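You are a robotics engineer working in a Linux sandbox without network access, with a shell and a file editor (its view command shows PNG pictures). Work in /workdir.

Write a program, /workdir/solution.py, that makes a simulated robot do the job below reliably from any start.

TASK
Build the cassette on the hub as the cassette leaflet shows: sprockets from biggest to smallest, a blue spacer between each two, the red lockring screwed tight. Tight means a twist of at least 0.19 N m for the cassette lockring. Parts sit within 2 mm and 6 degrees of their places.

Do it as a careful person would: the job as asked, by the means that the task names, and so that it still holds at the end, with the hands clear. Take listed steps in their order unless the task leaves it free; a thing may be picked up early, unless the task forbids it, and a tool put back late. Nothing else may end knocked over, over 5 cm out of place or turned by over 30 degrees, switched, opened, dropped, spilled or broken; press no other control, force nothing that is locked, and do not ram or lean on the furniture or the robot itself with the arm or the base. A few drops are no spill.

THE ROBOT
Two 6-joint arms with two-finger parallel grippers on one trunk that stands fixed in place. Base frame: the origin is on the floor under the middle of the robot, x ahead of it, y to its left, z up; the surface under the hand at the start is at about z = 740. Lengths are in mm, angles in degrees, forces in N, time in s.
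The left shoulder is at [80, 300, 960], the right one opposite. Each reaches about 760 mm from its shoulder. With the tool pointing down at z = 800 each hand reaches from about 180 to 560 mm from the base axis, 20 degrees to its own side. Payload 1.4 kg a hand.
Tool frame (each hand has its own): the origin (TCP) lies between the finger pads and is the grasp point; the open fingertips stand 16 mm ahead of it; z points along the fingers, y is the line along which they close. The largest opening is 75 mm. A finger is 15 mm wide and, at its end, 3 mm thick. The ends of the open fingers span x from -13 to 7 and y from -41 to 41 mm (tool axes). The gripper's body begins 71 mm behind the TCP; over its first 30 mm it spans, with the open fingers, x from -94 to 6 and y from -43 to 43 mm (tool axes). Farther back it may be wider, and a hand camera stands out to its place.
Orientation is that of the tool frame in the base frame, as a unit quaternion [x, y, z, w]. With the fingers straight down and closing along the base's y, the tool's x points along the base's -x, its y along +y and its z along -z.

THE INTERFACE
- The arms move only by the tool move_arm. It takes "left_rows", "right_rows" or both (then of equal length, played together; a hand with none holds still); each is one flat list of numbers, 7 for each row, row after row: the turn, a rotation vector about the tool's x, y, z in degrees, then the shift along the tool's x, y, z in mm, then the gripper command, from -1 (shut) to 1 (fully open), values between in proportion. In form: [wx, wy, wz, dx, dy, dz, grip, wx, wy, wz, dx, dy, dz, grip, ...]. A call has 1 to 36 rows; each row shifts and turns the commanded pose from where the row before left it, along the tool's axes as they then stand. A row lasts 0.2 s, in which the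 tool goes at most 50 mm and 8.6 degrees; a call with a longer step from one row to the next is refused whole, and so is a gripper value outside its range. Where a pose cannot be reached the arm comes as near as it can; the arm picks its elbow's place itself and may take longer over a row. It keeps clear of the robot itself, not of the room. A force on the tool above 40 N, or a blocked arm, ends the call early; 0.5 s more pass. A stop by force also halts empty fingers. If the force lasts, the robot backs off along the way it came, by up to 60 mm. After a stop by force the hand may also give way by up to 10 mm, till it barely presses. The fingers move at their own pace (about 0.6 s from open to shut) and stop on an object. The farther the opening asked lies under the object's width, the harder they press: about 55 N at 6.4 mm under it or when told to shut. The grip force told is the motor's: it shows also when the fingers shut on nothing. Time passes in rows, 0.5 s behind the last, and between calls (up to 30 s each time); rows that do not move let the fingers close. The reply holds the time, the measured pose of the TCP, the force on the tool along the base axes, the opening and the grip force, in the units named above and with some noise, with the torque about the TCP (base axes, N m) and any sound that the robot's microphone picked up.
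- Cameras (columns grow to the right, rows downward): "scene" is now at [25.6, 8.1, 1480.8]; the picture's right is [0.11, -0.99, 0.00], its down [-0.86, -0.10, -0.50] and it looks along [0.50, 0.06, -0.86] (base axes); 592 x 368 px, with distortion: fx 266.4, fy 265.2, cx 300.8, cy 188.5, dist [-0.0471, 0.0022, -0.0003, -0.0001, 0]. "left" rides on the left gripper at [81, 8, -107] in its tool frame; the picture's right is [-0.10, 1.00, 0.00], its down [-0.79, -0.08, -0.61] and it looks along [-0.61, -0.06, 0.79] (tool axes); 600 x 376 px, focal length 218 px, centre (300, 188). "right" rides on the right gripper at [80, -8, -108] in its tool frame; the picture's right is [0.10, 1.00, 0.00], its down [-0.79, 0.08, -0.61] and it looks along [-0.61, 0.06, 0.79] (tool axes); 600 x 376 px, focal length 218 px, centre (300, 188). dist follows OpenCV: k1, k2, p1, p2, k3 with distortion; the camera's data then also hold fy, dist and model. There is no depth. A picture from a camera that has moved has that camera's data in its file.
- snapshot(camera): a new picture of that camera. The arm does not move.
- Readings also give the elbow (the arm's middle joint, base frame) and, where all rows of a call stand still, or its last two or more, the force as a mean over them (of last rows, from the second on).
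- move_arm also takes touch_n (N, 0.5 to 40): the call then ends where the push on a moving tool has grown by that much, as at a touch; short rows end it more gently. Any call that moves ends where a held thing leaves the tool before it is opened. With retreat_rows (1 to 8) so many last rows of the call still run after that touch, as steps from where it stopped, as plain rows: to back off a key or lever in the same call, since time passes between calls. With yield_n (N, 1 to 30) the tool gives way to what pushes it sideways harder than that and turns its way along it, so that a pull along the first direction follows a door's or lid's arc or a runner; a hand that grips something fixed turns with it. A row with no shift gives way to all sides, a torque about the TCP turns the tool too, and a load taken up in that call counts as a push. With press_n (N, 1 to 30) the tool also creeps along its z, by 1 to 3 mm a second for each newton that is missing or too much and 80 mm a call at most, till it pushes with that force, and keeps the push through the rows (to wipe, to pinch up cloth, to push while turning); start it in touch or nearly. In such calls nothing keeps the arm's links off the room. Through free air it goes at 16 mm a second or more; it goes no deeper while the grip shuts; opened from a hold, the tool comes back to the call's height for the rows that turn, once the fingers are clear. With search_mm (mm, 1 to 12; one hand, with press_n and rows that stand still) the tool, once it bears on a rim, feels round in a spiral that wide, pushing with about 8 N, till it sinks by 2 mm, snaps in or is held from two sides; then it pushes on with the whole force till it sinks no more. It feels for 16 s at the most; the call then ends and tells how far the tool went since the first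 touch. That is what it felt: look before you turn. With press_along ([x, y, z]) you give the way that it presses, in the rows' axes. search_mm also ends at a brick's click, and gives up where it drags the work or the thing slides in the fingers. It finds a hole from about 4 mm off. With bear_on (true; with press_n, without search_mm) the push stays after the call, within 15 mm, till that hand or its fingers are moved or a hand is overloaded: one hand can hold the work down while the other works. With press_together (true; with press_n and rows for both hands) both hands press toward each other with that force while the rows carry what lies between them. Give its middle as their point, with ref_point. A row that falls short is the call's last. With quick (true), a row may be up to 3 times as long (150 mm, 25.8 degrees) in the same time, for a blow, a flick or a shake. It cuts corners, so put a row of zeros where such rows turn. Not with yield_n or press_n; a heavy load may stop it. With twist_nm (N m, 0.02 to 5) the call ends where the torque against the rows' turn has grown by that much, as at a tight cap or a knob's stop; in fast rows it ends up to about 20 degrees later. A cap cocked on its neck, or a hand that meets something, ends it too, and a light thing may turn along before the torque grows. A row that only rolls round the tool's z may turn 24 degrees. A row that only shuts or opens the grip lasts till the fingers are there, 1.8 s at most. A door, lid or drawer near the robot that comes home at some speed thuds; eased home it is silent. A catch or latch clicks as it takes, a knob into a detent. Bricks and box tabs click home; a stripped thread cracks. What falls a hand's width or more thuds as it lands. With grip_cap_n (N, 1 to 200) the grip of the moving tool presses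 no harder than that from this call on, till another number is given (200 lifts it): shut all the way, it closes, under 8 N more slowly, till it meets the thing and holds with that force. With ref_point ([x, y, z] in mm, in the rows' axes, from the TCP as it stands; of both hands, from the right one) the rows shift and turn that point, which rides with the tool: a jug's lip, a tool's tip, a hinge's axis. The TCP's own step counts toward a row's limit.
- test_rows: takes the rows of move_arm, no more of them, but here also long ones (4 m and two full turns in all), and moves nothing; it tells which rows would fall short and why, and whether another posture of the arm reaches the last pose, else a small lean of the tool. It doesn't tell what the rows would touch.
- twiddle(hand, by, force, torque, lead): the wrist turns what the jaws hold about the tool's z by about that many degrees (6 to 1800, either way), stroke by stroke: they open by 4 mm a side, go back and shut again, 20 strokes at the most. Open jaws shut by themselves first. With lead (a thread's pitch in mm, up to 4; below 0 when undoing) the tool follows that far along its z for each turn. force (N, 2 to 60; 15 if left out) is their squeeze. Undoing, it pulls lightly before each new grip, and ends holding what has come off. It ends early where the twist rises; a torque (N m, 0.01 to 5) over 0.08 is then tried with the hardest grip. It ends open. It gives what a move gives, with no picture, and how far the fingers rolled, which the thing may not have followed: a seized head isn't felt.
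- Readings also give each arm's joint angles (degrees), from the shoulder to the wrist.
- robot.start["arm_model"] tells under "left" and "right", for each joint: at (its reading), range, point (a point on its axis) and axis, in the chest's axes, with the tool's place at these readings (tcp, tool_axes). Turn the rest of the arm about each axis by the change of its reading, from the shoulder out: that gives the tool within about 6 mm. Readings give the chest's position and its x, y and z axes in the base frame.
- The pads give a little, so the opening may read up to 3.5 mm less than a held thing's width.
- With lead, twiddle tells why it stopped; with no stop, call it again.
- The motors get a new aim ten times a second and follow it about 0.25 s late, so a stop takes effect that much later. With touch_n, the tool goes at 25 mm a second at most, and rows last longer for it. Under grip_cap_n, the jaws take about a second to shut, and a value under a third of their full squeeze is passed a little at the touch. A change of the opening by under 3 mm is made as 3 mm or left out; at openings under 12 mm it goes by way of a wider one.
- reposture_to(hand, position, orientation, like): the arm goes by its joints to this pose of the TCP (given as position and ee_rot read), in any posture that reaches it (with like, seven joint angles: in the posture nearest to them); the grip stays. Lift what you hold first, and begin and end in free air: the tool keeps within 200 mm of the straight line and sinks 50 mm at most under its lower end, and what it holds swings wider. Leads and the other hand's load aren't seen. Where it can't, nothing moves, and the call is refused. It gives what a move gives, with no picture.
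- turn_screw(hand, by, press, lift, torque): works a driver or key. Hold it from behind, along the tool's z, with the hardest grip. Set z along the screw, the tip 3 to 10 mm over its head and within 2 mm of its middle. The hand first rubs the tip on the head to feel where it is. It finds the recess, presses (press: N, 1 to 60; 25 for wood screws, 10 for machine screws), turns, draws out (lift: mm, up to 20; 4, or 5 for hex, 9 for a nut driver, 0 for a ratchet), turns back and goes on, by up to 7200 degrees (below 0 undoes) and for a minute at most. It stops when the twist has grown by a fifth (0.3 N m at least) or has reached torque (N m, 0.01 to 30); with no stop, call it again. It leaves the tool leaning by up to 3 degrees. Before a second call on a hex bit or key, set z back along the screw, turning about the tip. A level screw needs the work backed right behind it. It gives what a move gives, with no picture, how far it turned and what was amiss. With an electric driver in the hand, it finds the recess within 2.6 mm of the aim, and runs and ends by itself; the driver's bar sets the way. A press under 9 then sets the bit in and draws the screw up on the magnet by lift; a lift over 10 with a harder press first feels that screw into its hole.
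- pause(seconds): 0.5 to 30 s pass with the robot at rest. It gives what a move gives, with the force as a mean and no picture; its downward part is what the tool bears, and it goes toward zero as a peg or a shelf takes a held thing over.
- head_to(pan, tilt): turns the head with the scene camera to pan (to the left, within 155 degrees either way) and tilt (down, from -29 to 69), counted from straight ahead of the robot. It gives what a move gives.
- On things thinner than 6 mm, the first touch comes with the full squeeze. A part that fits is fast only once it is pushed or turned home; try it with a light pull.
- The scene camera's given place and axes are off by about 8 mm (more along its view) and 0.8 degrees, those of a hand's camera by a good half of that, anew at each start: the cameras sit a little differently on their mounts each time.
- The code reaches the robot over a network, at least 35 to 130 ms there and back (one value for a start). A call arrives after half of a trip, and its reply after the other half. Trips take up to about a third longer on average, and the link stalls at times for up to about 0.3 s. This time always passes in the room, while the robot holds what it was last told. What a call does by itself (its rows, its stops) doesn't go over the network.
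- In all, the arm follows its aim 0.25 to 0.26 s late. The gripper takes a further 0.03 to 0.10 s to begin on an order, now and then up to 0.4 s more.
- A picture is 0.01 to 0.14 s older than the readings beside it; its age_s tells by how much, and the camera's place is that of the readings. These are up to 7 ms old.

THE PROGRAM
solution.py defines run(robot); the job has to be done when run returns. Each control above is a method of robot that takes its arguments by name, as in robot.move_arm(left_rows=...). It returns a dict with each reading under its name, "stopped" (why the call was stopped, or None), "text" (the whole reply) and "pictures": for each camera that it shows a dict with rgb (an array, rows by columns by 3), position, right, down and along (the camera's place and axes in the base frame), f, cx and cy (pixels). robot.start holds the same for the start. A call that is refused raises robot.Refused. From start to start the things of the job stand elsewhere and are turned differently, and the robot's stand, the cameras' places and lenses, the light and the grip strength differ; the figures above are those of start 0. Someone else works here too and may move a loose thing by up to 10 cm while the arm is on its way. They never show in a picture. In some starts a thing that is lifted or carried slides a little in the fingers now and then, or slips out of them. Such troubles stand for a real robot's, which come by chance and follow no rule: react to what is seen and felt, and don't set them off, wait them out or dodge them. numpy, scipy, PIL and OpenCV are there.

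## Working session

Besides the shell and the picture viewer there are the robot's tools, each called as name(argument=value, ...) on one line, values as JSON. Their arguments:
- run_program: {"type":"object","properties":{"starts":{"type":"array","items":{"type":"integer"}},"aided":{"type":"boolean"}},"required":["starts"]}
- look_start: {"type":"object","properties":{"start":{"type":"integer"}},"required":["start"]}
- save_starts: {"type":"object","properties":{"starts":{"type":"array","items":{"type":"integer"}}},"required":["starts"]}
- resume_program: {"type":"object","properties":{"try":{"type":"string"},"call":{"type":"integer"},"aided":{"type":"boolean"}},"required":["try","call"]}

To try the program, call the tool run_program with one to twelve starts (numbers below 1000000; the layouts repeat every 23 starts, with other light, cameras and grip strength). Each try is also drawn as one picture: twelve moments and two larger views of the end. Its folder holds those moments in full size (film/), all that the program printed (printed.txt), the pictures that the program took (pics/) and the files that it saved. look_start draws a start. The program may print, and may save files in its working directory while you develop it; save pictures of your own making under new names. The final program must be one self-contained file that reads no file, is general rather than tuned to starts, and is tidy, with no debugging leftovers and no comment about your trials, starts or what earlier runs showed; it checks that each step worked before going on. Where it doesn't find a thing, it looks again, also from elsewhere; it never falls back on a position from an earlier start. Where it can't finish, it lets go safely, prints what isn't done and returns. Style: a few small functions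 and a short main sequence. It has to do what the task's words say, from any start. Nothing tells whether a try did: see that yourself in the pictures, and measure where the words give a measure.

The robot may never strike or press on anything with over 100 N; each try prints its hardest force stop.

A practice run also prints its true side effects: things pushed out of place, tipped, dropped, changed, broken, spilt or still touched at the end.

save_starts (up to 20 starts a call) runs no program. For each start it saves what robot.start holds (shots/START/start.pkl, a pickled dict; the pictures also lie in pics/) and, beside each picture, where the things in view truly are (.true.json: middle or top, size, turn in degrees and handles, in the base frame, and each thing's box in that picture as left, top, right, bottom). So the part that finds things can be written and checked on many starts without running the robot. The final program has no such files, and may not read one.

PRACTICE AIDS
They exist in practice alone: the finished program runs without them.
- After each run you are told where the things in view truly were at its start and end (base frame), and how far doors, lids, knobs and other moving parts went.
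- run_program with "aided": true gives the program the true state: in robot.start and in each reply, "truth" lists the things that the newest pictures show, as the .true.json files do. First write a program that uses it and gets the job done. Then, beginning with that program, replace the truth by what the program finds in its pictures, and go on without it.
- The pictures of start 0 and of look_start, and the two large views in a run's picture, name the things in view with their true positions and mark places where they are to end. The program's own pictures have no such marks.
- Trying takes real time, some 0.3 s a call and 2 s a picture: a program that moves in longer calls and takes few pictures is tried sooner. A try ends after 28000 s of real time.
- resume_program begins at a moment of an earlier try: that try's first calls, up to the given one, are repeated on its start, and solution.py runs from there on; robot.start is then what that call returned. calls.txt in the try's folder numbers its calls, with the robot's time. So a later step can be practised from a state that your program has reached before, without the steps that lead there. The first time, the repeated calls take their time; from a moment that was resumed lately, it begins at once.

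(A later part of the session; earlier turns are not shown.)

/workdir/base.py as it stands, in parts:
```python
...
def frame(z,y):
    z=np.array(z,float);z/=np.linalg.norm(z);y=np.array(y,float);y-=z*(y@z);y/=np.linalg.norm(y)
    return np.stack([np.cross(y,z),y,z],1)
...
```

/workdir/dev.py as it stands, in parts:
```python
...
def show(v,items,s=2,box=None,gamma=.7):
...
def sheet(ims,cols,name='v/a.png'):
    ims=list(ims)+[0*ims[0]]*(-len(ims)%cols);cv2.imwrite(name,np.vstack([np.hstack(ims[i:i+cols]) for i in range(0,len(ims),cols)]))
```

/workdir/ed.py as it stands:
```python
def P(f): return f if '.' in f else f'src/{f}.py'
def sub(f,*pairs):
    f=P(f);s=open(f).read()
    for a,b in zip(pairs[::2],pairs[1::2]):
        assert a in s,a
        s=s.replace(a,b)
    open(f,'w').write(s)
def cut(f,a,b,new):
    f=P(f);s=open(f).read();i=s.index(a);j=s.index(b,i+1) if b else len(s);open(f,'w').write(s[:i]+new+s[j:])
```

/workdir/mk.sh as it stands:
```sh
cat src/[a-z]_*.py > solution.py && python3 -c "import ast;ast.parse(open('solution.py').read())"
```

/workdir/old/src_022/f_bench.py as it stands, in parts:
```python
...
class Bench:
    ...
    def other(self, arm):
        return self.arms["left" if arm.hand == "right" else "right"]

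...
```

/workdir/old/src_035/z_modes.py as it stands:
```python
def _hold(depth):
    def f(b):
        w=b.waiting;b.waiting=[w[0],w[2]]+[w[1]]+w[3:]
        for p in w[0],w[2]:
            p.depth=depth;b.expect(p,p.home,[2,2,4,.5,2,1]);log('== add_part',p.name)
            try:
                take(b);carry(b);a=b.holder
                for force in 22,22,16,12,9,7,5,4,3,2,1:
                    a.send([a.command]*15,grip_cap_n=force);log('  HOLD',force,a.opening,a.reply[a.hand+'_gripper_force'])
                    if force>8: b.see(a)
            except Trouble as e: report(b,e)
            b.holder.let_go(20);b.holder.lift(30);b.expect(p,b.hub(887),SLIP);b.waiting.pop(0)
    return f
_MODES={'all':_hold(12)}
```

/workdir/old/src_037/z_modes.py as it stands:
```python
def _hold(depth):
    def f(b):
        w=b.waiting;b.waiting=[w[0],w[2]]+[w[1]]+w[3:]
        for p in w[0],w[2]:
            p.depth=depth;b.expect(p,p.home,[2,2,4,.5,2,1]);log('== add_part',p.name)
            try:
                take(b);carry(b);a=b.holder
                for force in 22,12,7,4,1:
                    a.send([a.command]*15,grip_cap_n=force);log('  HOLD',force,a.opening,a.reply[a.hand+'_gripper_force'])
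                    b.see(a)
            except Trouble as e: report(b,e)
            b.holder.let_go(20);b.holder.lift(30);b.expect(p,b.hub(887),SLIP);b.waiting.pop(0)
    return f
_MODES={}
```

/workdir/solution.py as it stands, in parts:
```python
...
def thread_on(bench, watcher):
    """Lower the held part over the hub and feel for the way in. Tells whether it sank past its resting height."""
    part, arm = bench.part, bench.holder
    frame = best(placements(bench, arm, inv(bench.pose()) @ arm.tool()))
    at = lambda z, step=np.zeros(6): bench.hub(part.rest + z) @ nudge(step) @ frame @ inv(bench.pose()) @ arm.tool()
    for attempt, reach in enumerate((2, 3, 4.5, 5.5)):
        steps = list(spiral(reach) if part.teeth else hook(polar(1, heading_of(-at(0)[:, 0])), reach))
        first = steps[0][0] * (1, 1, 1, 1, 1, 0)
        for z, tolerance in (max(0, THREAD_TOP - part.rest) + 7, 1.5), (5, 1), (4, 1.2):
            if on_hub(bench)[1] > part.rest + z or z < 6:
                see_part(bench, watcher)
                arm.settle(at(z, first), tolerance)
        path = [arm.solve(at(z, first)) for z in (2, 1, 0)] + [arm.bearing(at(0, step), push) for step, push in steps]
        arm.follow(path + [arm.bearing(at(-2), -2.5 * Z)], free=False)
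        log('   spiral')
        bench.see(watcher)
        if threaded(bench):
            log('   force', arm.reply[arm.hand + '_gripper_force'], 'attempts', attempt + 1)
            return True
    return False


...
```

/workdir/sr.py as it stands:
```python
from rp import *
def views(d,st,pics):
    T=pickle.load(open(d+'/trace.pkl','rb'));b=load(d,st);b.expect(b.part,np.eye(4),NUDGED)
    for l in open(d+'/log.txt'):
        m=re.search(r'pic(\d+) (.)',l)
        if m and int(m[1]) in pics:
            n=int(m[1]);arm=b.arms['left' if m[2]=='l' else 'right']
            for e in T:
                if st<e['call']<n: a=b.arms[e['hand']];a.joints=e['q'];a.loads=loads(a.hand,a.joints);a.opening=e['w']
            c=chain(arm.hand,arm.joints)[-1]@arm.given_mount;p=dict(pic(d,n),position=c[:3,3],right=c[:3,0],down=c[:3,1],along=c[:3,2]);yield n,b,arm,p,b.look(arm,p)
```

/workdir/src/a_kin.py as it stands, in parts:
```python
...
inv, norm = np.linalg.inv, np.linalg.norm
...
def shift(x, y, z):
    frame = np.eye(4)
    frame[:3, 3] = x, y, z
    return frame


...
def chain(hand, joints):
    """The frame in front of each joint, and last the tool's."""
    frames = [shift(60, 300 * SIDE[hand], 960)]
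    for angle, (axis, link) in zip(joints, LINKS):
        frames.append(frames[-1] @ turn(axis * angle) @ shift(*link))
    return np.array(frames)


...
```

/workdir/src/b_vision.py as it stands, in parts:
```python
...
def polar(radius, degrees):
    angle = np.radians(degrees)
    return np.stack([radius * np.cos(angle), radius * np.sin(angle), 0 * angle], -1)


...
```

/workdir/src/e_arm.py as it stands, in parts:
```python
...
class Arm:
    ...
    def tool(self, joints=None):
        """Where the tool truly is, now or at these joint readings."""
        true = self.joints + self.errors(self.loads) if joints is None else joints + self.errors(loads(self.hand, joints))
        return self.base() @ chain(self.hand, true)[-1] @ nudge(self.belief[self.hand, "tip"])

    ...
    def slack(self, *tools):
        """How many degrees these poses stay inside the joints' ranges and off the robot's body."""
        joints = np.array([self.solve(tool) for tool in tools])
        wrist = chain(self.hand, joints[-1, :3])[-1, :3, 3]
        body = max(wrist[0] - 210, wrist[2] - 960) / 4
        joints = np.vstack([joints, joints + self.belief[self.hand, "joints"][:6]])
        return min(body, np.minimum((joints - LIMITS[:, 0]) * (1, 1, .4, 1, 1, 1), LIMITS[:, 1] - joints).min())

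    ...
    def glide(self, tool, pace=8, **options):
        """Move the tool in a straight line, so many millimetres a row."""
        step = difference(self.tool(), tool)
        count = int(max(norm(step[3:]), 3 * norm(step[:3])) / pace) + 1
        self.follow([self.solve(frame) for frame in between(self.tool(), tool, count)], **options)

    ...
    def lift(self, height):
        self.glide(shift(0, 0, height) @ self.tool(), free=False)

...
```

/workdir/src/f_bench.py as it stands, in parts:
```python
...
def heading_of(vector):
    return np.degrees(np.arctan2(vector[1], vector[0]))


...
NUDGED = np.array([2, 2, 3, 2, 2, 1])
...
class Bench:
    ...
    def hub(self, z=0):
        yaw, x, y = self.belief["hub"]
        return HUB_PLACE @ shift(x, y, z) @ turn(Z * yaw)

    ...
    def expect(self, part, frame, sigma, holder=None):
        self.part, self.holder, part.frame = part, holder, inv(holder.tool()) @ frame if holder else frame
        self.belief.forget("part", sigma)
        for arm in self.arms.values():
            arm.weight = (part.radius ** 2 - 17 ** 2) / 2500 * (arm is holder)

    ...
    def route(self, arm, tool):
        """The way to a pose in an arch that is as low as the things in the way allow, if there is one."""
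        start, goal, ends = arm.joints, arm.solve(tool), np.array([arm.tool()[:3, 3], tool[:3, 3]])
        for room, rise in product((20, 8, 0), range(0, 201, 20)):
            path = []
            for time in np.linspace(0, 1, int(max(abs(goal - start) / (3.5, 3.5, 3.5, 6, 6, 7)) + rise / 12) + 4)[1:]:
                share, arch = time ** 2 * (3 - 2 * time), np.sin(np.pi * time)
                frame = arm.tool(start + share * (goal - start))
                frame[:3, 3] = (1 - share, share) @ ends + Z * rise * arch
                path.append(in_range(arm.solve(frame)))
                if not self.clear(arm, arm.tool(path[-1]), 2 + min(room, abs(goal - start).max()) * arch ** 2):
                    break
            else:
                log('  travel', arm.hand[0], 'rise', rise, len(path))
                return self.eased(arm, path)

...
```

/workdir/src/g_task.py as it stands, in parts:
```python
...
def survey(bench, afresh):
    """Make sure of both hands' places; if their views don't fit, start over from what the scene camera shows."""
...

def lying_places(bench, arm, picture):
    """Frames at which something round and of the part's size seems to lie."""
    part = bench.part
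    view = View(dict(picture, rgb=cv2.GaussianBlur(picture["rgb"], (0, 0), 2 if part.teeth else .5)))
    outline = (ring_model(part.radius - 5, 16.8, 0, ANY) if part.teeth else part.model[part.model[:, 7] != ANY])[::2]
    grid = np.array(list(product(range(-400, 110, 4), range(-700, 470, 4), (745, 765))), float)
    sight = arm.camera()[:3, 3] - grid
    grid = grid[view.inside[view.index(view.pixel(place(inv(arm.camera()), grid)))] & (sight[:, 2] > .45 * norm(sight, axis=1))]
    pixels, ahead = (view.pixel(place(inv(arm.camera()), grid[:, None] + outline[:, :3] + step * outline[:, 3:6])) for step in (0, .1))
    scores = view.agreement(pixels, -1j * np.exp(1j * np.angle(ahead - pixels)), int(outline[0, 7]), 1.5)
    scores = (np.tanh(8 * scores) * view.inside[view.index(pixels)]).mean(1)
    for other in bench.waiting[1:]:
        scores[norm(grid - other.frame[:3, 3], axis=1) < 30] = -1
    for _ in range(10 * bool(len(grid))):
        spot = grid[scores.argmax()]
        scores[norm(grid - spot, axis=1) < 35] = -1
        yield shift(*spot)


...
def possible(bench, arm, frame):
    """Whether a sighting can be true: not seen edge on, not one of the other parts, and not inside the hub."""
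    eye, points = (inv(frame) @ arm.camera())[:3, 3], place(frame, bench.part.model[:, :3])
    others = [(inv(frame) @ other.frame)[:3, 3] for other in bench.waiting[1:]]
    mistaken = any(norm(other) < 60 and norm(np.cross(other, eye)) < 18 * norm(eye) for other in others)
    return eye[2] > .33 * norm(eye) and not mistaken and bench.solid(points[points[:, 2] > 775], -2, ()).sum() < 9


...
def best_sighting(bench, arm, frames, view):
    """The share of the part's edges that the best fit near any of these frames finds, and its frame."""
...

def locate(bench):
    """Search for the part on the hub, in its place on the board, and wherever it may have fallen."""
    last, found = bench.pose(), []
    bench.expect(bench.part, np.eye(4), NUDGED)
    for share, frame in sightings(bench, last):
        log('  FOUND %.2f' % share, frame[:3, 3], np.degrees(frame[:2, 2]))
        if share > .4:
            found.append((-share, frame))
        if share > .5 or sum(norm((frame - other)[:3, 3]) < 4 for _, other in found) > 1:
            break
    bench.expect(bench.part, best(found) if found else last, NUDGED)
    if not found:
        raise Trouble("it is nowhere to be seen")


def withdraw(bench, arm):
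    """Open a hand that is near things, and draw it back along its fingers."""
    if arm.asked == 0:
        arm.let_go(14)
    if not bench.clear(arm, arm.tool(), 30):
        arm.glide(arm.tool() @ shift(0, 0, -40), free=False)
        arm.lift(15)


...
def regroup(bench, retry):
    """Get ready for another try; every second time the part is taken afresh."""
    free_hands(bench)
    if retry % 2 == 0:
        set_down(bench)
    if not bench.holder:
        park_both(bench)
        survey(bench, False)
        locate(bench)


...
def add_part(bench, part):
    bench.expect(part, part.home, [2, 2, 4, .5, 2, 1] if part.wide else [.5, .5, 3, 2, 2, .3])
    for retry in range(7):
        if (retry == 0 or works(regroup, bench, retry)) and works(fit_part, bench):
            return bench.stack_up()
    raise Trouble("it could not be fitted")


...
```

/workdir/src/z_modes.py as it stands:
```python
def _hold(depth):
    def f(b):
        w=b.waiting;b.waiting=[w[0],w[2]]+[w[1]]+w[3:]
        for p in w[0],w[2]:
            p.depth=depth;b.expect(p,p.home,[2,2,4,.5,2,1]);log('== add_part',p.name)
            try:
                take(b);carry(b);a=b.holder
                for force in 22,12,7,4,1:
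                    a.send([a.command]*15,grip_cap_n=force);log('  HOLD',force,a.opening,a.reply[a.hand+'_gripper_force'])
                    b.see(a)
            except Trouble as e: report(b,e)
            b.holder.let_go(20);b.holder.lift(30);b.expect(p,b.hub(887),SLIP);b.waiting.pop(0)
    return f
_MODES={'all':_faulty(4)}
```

```bash
cd /workdir && python3 - <<'E'
from ed import *
sub('e_arm','''        wrist = chain(self.hand, joints[-1, :3])[-1, :3, 3]
        body = max(wrist[0] - 210, wrist[2] - 960) / 4
''','''        frames = chain(self.hand, joints[-1])
        wrist, camera = frames[3, :3, 3], frames[6] @ (90, 0, -117, 1)
        body = min(max(wrist[0] - 210, wrist[2] - 960) / 4, max(camera[0] - 200, camera[2] - 960) / 2)
''')
sub('f_bench','''        """The way to a pose in an arch that is as low as the things in the way allow, if there is one."""
''','''        """The way to a pose, if there is one: an arch as low as things allow, which may also bulge away from the hub."""
''','''        for room, rise in product((20, 8, 0), range(0, 201, 20)):
''','''        away = polar(1, heading_of(ends[ends[:, 2].argmin()] - self.hub()[:3, 3]))
        for aside, room, rise in product((0, 60, 120), (20, 8, 0), range(0, 201, 20)):
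''','+ rise / 12) + 4)','+ (rise + aside) / 12) + 4)','ends + Z * rise * arch','ends + (rise * Z + aside * away) * arch')
sub('g_task','''        arm.glide(arm.tool() @ shift(0, 0, -40), free=False)
        arm.lift(15)
''','''        with suppress(Trouble):
            arm.glide(arm.tool() @ shift(0, 0, -40), free=False)
        arm.lift(15)
''','''        survey(bench, False)
        locate(bench)
''','''        locate(bench)
''','''    bench.expect(bench.part, np.eye(4), NUDGED)
''','''    bench.expect(bench.part, np.eye(4), NUDGED)
    survey(bench, False)
''','for retry in range(7)','for retry in range(9)',
'''    for other in bench.waiting[1:]:
        scores[norm(grid - other.frame[:3, 3], axis=1) < 30] = -1
    for _ in range(10 * bool(len(grid))):''','''    for other in look_alikes(bench):
        scores[norm(grid - other.frame[:3, 3], axis=1) < 30] = -1
    for _ in range(12 * bool(len(grid))):''',
'for other in bench.waiting[1:]]','for other in look_alikes(bench)]',
'''def lying_places(''','''def look_alikes(bench):
    """The waiting parts that may be mistaken for the part in work."""
    return [other for other in bench.waiting[1:] if other.half == bench.part.half]


def lying_places(''')
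E
echo '_MODES={}' > src/z_modes.py; sh mk.sh; cat dev.py; grep -n "LIES\|TROUBLE\|== reg" runs/039_start148/log.txt | cut -c1-160; grep -n "sighting" runs/039_start148/log.txt | cut -c1-100 | head -50
```

```text
import glob,pickle,time,sys
exec(''.join(open(f).read() for f in sorted(glob.glob('src/[a-y]_*.py'))))
np.set_printoptions(precision=2,suppress=True,linewidth=200)
exec(open('lay.py').read())
def show(v,items,s=2,box=None,gamma=.7):
    im=cv2.resize((255*(v.rgb[:,:,::-1].clip(0,255)/255.)**gamma).astype(np.uint8),None,fx=s,fy=s,interpolation=cv2.INTER_CUBIC)
    for k,(m,f) in enumerate(items):
        u,n,_,t=v.project(m,f)
        if len(u)==0: continue
        o,g=v.nearest_edges(u,n,t,1.5);w=g/(1+(o/.6)**2)**2
        for u,w in zip((u+.5+.5j)*s-.5-.5j,w): cv2.circle(im,(int(round(u.real*8)),int(round(u.imag*8))),8,[(0,255,255),(255,255,0),(0,255,0)][k%3] if w>.4 else (0,0,255),-1,cv2.LINE_AA,3)
    if box is not None: im=np.pad(im,((400*s,)*2,(400*s,)*2,(0,0)))[(box[1]+400)*s:(box[3]+400)*s,(box[0]+400)*s:(box[2]+400)*s]
    return im[::-1,::-1].copy()
def sheet(ims,cols,name='v/a.png'):
    ims=list(ims)+[0*ims[0]]*(-len(ims)%cols);cv2.imwrite(name,np.vstack([np.hstack(ims[i:i+cols]) for i in range(0,len(ims),cols)]))
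48:[32|68] TROUBLE 19-tooth sprocket [('fit_part', 1376), ('carry', 1097), ('_travel', 1513), ('_drop', 1510)] Trouble('injected')
49:[32|68] == regroup 19-tooth sprocket
64:[50|100] LIES (array([-122., -92., 884.]), -4.0, 72)
105:[80|426] TROUBLE 19-tooth sprocket [('_reg', 1535), ('regroup', 1391), ('_loc', 1528), ('locate', 1335)] Trouble('it is nowhere to be seen')
106:[80|426] TROUBLE 19-tooth sprocket [('_reg', 1534)] Trouble('skip')
107:[80|426] TROUBLE 19-tooth sprocket [('_reg', 1534)] Trouble('skip')
108:[80|426] TROUBLE 19-tooth sprocket [('_reg', 1534)] Trouble('skip')
109:[80|426] TROUBLE 19-tooth sprocket [('_reg', 1534)] Trouble('skip')
110:[80|426] TROUBLE 19-tooth sprocket [('_reg', 1534)] Trouble('skip')
111:[80|426] TROUBLE 19-tooth sprocket [('add_part', 1410)] Trouble('it could not be fitted')
137:[93|475] TROUBLE spacer 7 [('fit_part', 1376), ('carry', 1097), ('_travel', 1513), ('_drop', 1510)] Trouble('injected')
138:[93|475] == regroup spacer 7
153:[111|505] LIES (array([ -70., -237., 766.]), -91.0, 0) (array([ -69., -311., 766.]), -92.0, 0) (array([ -90., -220., 765.]), 26.0, 22) (array([ -68., -461.,
269:[180|651] TROUBLE 14-tooth sprocket [('fit_part', 1376), ('carry', 1097), ('_travel', 1513), ('_drop', 1510)] Trouble('injected')
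270:[180|651] == regroup 14-tooth sprocket
285:[198|682] LIES (array([-130., -27., 777.]), 44.0, 174)
379:[250|806] TROUBLE spacer 8 [('fit_part', 1376), ('carry', 1097), ('_travel', 1513), ('_drop', 1510)] Trouble('injected')
380:[250|806] == regroup spacer 8
395:[268|836] LIES (array([ -69., -237., 767.]), -91.0, 0) (array([ -70., -312., 766.]), -92.0, 0) (array([-231., -202., 743.]), 96.0, 0) (array([-145., -313., 
410:[278|872] TROUBLE spacer 8 [('fit_part', 1374), ('take', 1008), ('settle', 575), ('glide', 569), ('follow', 552), ('send', 540)] Trouble("the right arm's mo
411:[278|872] == regroup spacer 8
413:[280|873] TROUBLE spacer 8 [('_reg', 1535), ('regroup', 1385), ('free_hands', 1364), ('withdraw', 1343), ('glide', 569), ('follow', 552), ('send', 540)] Tro
414:[280|873] == regroup spacer 8
416:[282|875] TROUBLE spacer 8 [('_reg', 1535), ('regroup', 1385), ('free_hands', 1364), ('withdraw', 1343), ('glide', 569), ('follow', 552), ('send', 540)] Tro
417:[282|875] == regroup spacer 8
419:[284|876] TROUBLE spacer 8 [('_reg', 1535), ('regroup', 1385), ('free_hands', 1364), ('withdraw', 1343), ('glide', 569), ('follow', 552), ('send', 540)] Tro
420:[284|876] == regroup spacer 8
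422:[286|878] TROUBLE spacer 8 [('_reg', 1535), ('regroup', 1385), ('free_hands', 1364), ('withdraw', 1343), ('glide', 569), ('follow', 552), ('send', 540)] Tro
423:[286|878] == regroup spacer 8
425:[288|879] TROUBLE spacer 8 [('_reg', 1535), ('regroup', 1385), ('free_hands', 1364), ('withdraw', 1343), ('glide', 569), ('follow', 552), ('send', 540)] Tro
426:[288|879] TROUBLE spacer 8 [('add_part', 1410)] Trouble('it could not be fitted')
428:[290|881] TROUBLE spacer 8 [('free_hands', 1364), ('withdraw', 1343), ('glide', 569), ('follow', 552), ('send', 540)] Trouble("the right arm's move ended ea
68:[53|109] sighting 0.28 [ 90.2 -30. 748.2] [8.9 6.5]
72:[56|149] sighting 0.24 [ 50.6 106.7 759.7] [-2.4 0.7]
76:[59|187] sighting 0.32 [ 79.3 -61.1 743. ] [17.6 1.2]
80:[62|222] sighting 0.23 [-122.6 -108.7 894.7] [-3.8 -3.1]
84:[65|257] sighting 0.32 [ 53.4 232. 755.6] [ 0.8 -8. ]
88:[68|292] sighting 0.32 [-116.6 -79.3 767. ] [-0.3 2.3]
92:[71|329] sighting 0.25 [ -47.9 -193.6 752.9] [ 1.2 15.3]
96:[74|364] sighting 0.31 [-102.6 -131.3 796.4] [ 30.3 -30.5]
100:[77|395] sighting 0.30 [ 62.1 238. 749.1] [ 13.5 -13.1]
104:[80|426] sighting 0.31 [ 16. -337.8 752.9] [-5.5 0.4]
157:[114|514] sighting 0.39 [-118.5 -158.9 850.9] [-28.1 -2.7]
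164:[119|530] sighting 0.48 [ -93.7 -229.2 753.3] [-4.5 6.5]
171:[124|548] sighting 0.28 [-144.8 -148.5 840.2] [-0.4 -5.5]
175:[127|560] sighting 0.60 [ -94.7 -227.6 757.4] [-15.8 11.7]
289:[201|691] sighting 0.28 [ 52.7 -2.8 743.9] [-1.4 1.3]
293:[204|707] sighting 0.32 [-129.6 -19.3 752.9] [-1.8 -0.4]
297:[207|726] sighting 0.50 [-132.2 -35.5 771.3] [-0.4 5.9]
399:[271|845] sighting 0.45 [-236.1 -207.7 741.3] [ 1.8 -1.1]
```

```bash
cd /workdir && cat > t25.py <<'E'
from sr import *
d='runs/039_start151'
ims=[]
for n,b,arm,p,v in views(d,123,range(143,178)):
    t=time.time()
    L=list(lying_places(b,arm,p))
    s,f=best_sighting(b,arm,[b.part.home]+L,v)
    print(n,arm.hand,'%.2f'%s,f[:3,3],np.degrees(f[:2,2]),'rank',[k for k,l in enumerate(L) if norm(l[:2,3]-(-118,4))<20],'%.0fs'%(time.time()-t),flush=True)
    if n<150: ims.append(show(v,[(b.part.model,inv(arm.camera())@f)],1))
sheet(ims,2)
E
python3 t25.py
```

```text
144 left 0.72 [-119.14   13.61  766.21] [-0.11  0.6 ] rank [0] 6s
146 left 0.70 [-119.36   13.53  766.64] [0.29 0.3 ] rank [6] 6s
149 right 0.60 [-120.03   10.74  770.04] [-0.34  0.29] rank [2] 5s
152 left 0.77 [-119.12   12.7   763.02] [-0.09  0.52] rank [1] 5s
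155 right 0.29 [ 103.1  -268.42  768.29] [13.37  7.21] rank [] 6s
158 left 0.70 [-119.56   14.73  768.03] [-0.19 -0.1 ] rank [0] 5s
161 right 0.20 [ -74.97 -249.21  767.37] [10.35  4.5 ] rank [] 5s
164 left 0.68 [-118.73   13.85  765.92] [-0.13  0.26] rank [0] 6s
167 right 0.43 [-120.34   13.02  767.76] [-0.37  0.1 ] rank [1] 6s
170 left 0.38 [ 55.74 105.99 759.35] [12.71  6.06] rank [] 6s
172 left 0.28 [ 97.29 104.54 752.57] [12.38  0.93] rank [] 6s
175 right 0.42 [  17.28 -328.53  752.9 ] [16.05 -2.19] rank [] 6s
177 right 0.33 [  30.18 -479.44  752.9 ] [ 5.96 16.98] rank [] 5s
```

View /workdir/v/a.png

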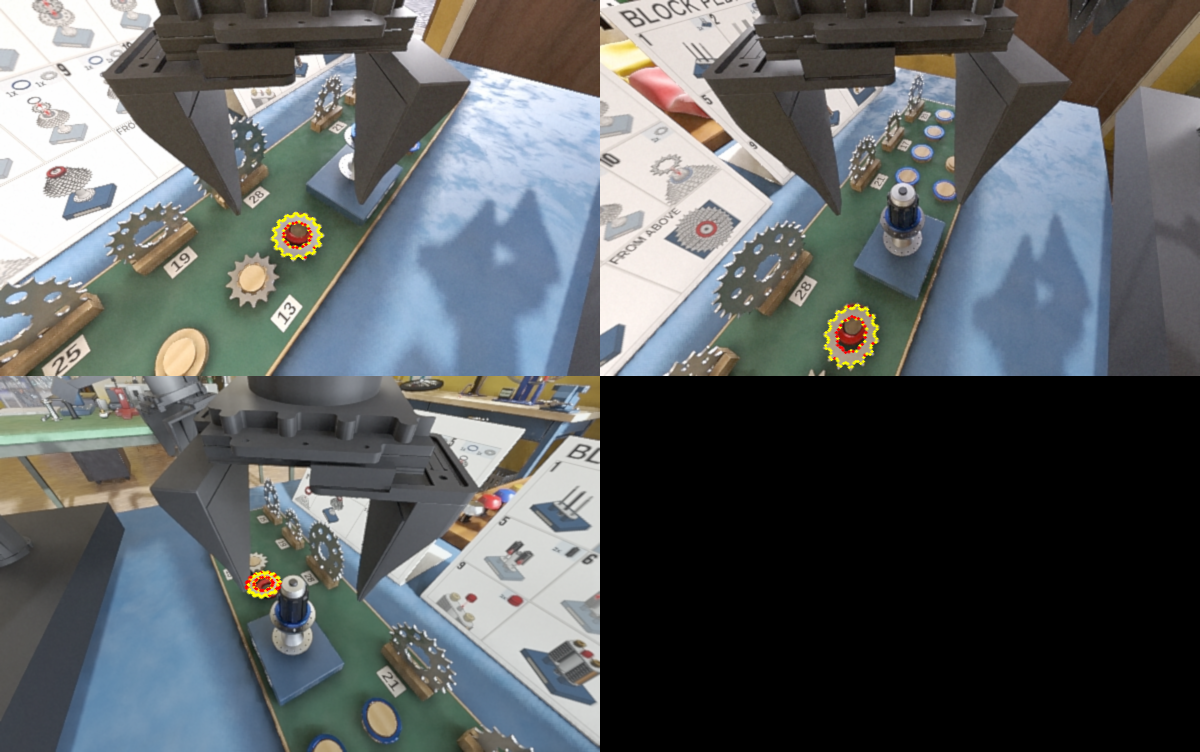

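```bash
cd /workdir && cat > fin.py <<'E'
import glob,re,ast
HEAD='''"""Build a bicycle cassette on its hub: sprockets from biggest to smallest, spacers between them, the lockring tight.

The scene camera finds the board with the kit. The hand cameras then fit edge models of the board, the hub and the
part in work to each picture, and a Kalman filter learns from these fits where the hands and the things truly are.
Each step is checked by sight or by feel; after one that failed, the part is searched for and taken again.
"""
'''
s=''.join(open(f).read() for f in sorted(glob.glob('src/[a-y]_*.py')))
s=''.join(l for l in s.splitlines(True) if not re.search(r'^\s*(log|report)\(|: log\(',l))
s=s.replace('for attempt, reach in enumerate((2, 3, 4.5, 5.5)):','for reach in 2, 3, 4.5, 5.5:')
assert 'attempt' not in s and not re.search(r'(?<!np\.)log\(',s)
ast.parse(s);open('solution.py','w').write(HEAD+s)
E
python3 fin.py && wc solution.py && python3 -m pyflakes solution.py; awk 'length>140' solution.py | wc -l; (python3 plan.py 21 22 13 > v/p1.txt & python3 plan.py 16 14 6 > v/p2.txt; wait; cat v/p1.txt v/p2.txt | cut -c1-200 | tail -40); sh mk.sh
```

```text
 1424  8726 68254 solution.py
6
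21 | 28 Lt35l3n15c27k9 l80 p21 | 25 Lt35l6n-5c10k14 p21 | 23 Rt38l3n0c0k13 p7 | 21 Rt38l6n-5c14k18 r80 p7 | 19 Lt37l9n0c18k13 p20 | 17 Rt38l6n0c9k14 p8 39
22 | 28 Lt26l6n0c2k12 l80 p8 | 25 Lt38l3n0c-1k14 p9 | 23 Rt38l3n0c0k13 p21 | 21 Rt38l6n0c29k6 r80 p19 | 19 Lt26l6n0c6k17 p11 | 17 Rt37l9n0c21k10 p20 37
13 | 28 Lt35l3n5c13k3 l80 p16 | 25 Lt37l9n-5c26k10 p16 | 23 Rt38l6n0c6k13 p5 | 21 Rt38l6n0c23k11 r80 p5 | 19 Lt37l9n0c27k6 p17 | 17 Rt37l9n0c23k9 p5 37
16 | 28 Lt20l9n-5c27k6 l80 p21 | 25 Lt35l6n-5c10k14 p20 | 23 Rt38l3n5c5k12 p8 | 21 Rt38l6n-5c16k13 r80 p8 | 19 Lt37l9n0c16k14 p20 | 17 Rt37l9n0c16k14 p8 39
14 | 28 Lt20l9n0c20k6 l80 p12 | 25 Lt38l6n5c10k14 p11 | 23 Rt38l6n5c19k9 p12 | 21 Rt37l9n0c38k8 r80 p12 | 19 Lt38l6n0c12k13 p13 | 17 r140 Rt38l6n-5c37k5 r120 p12 38
6 | 28 Lt35l3n5c14k3 l80 p5 | 25 Lt38l6n5c11k13 p6 | 23 Rt38l6n0c16k7 p14 | 21 Rt37l12n0c57k6 r80 p14 | 19 Lt35l6n0c9k14 p5 | 17 Rt37l12n5c48k7 p15 37
python3.13: No module named pyflakes
```

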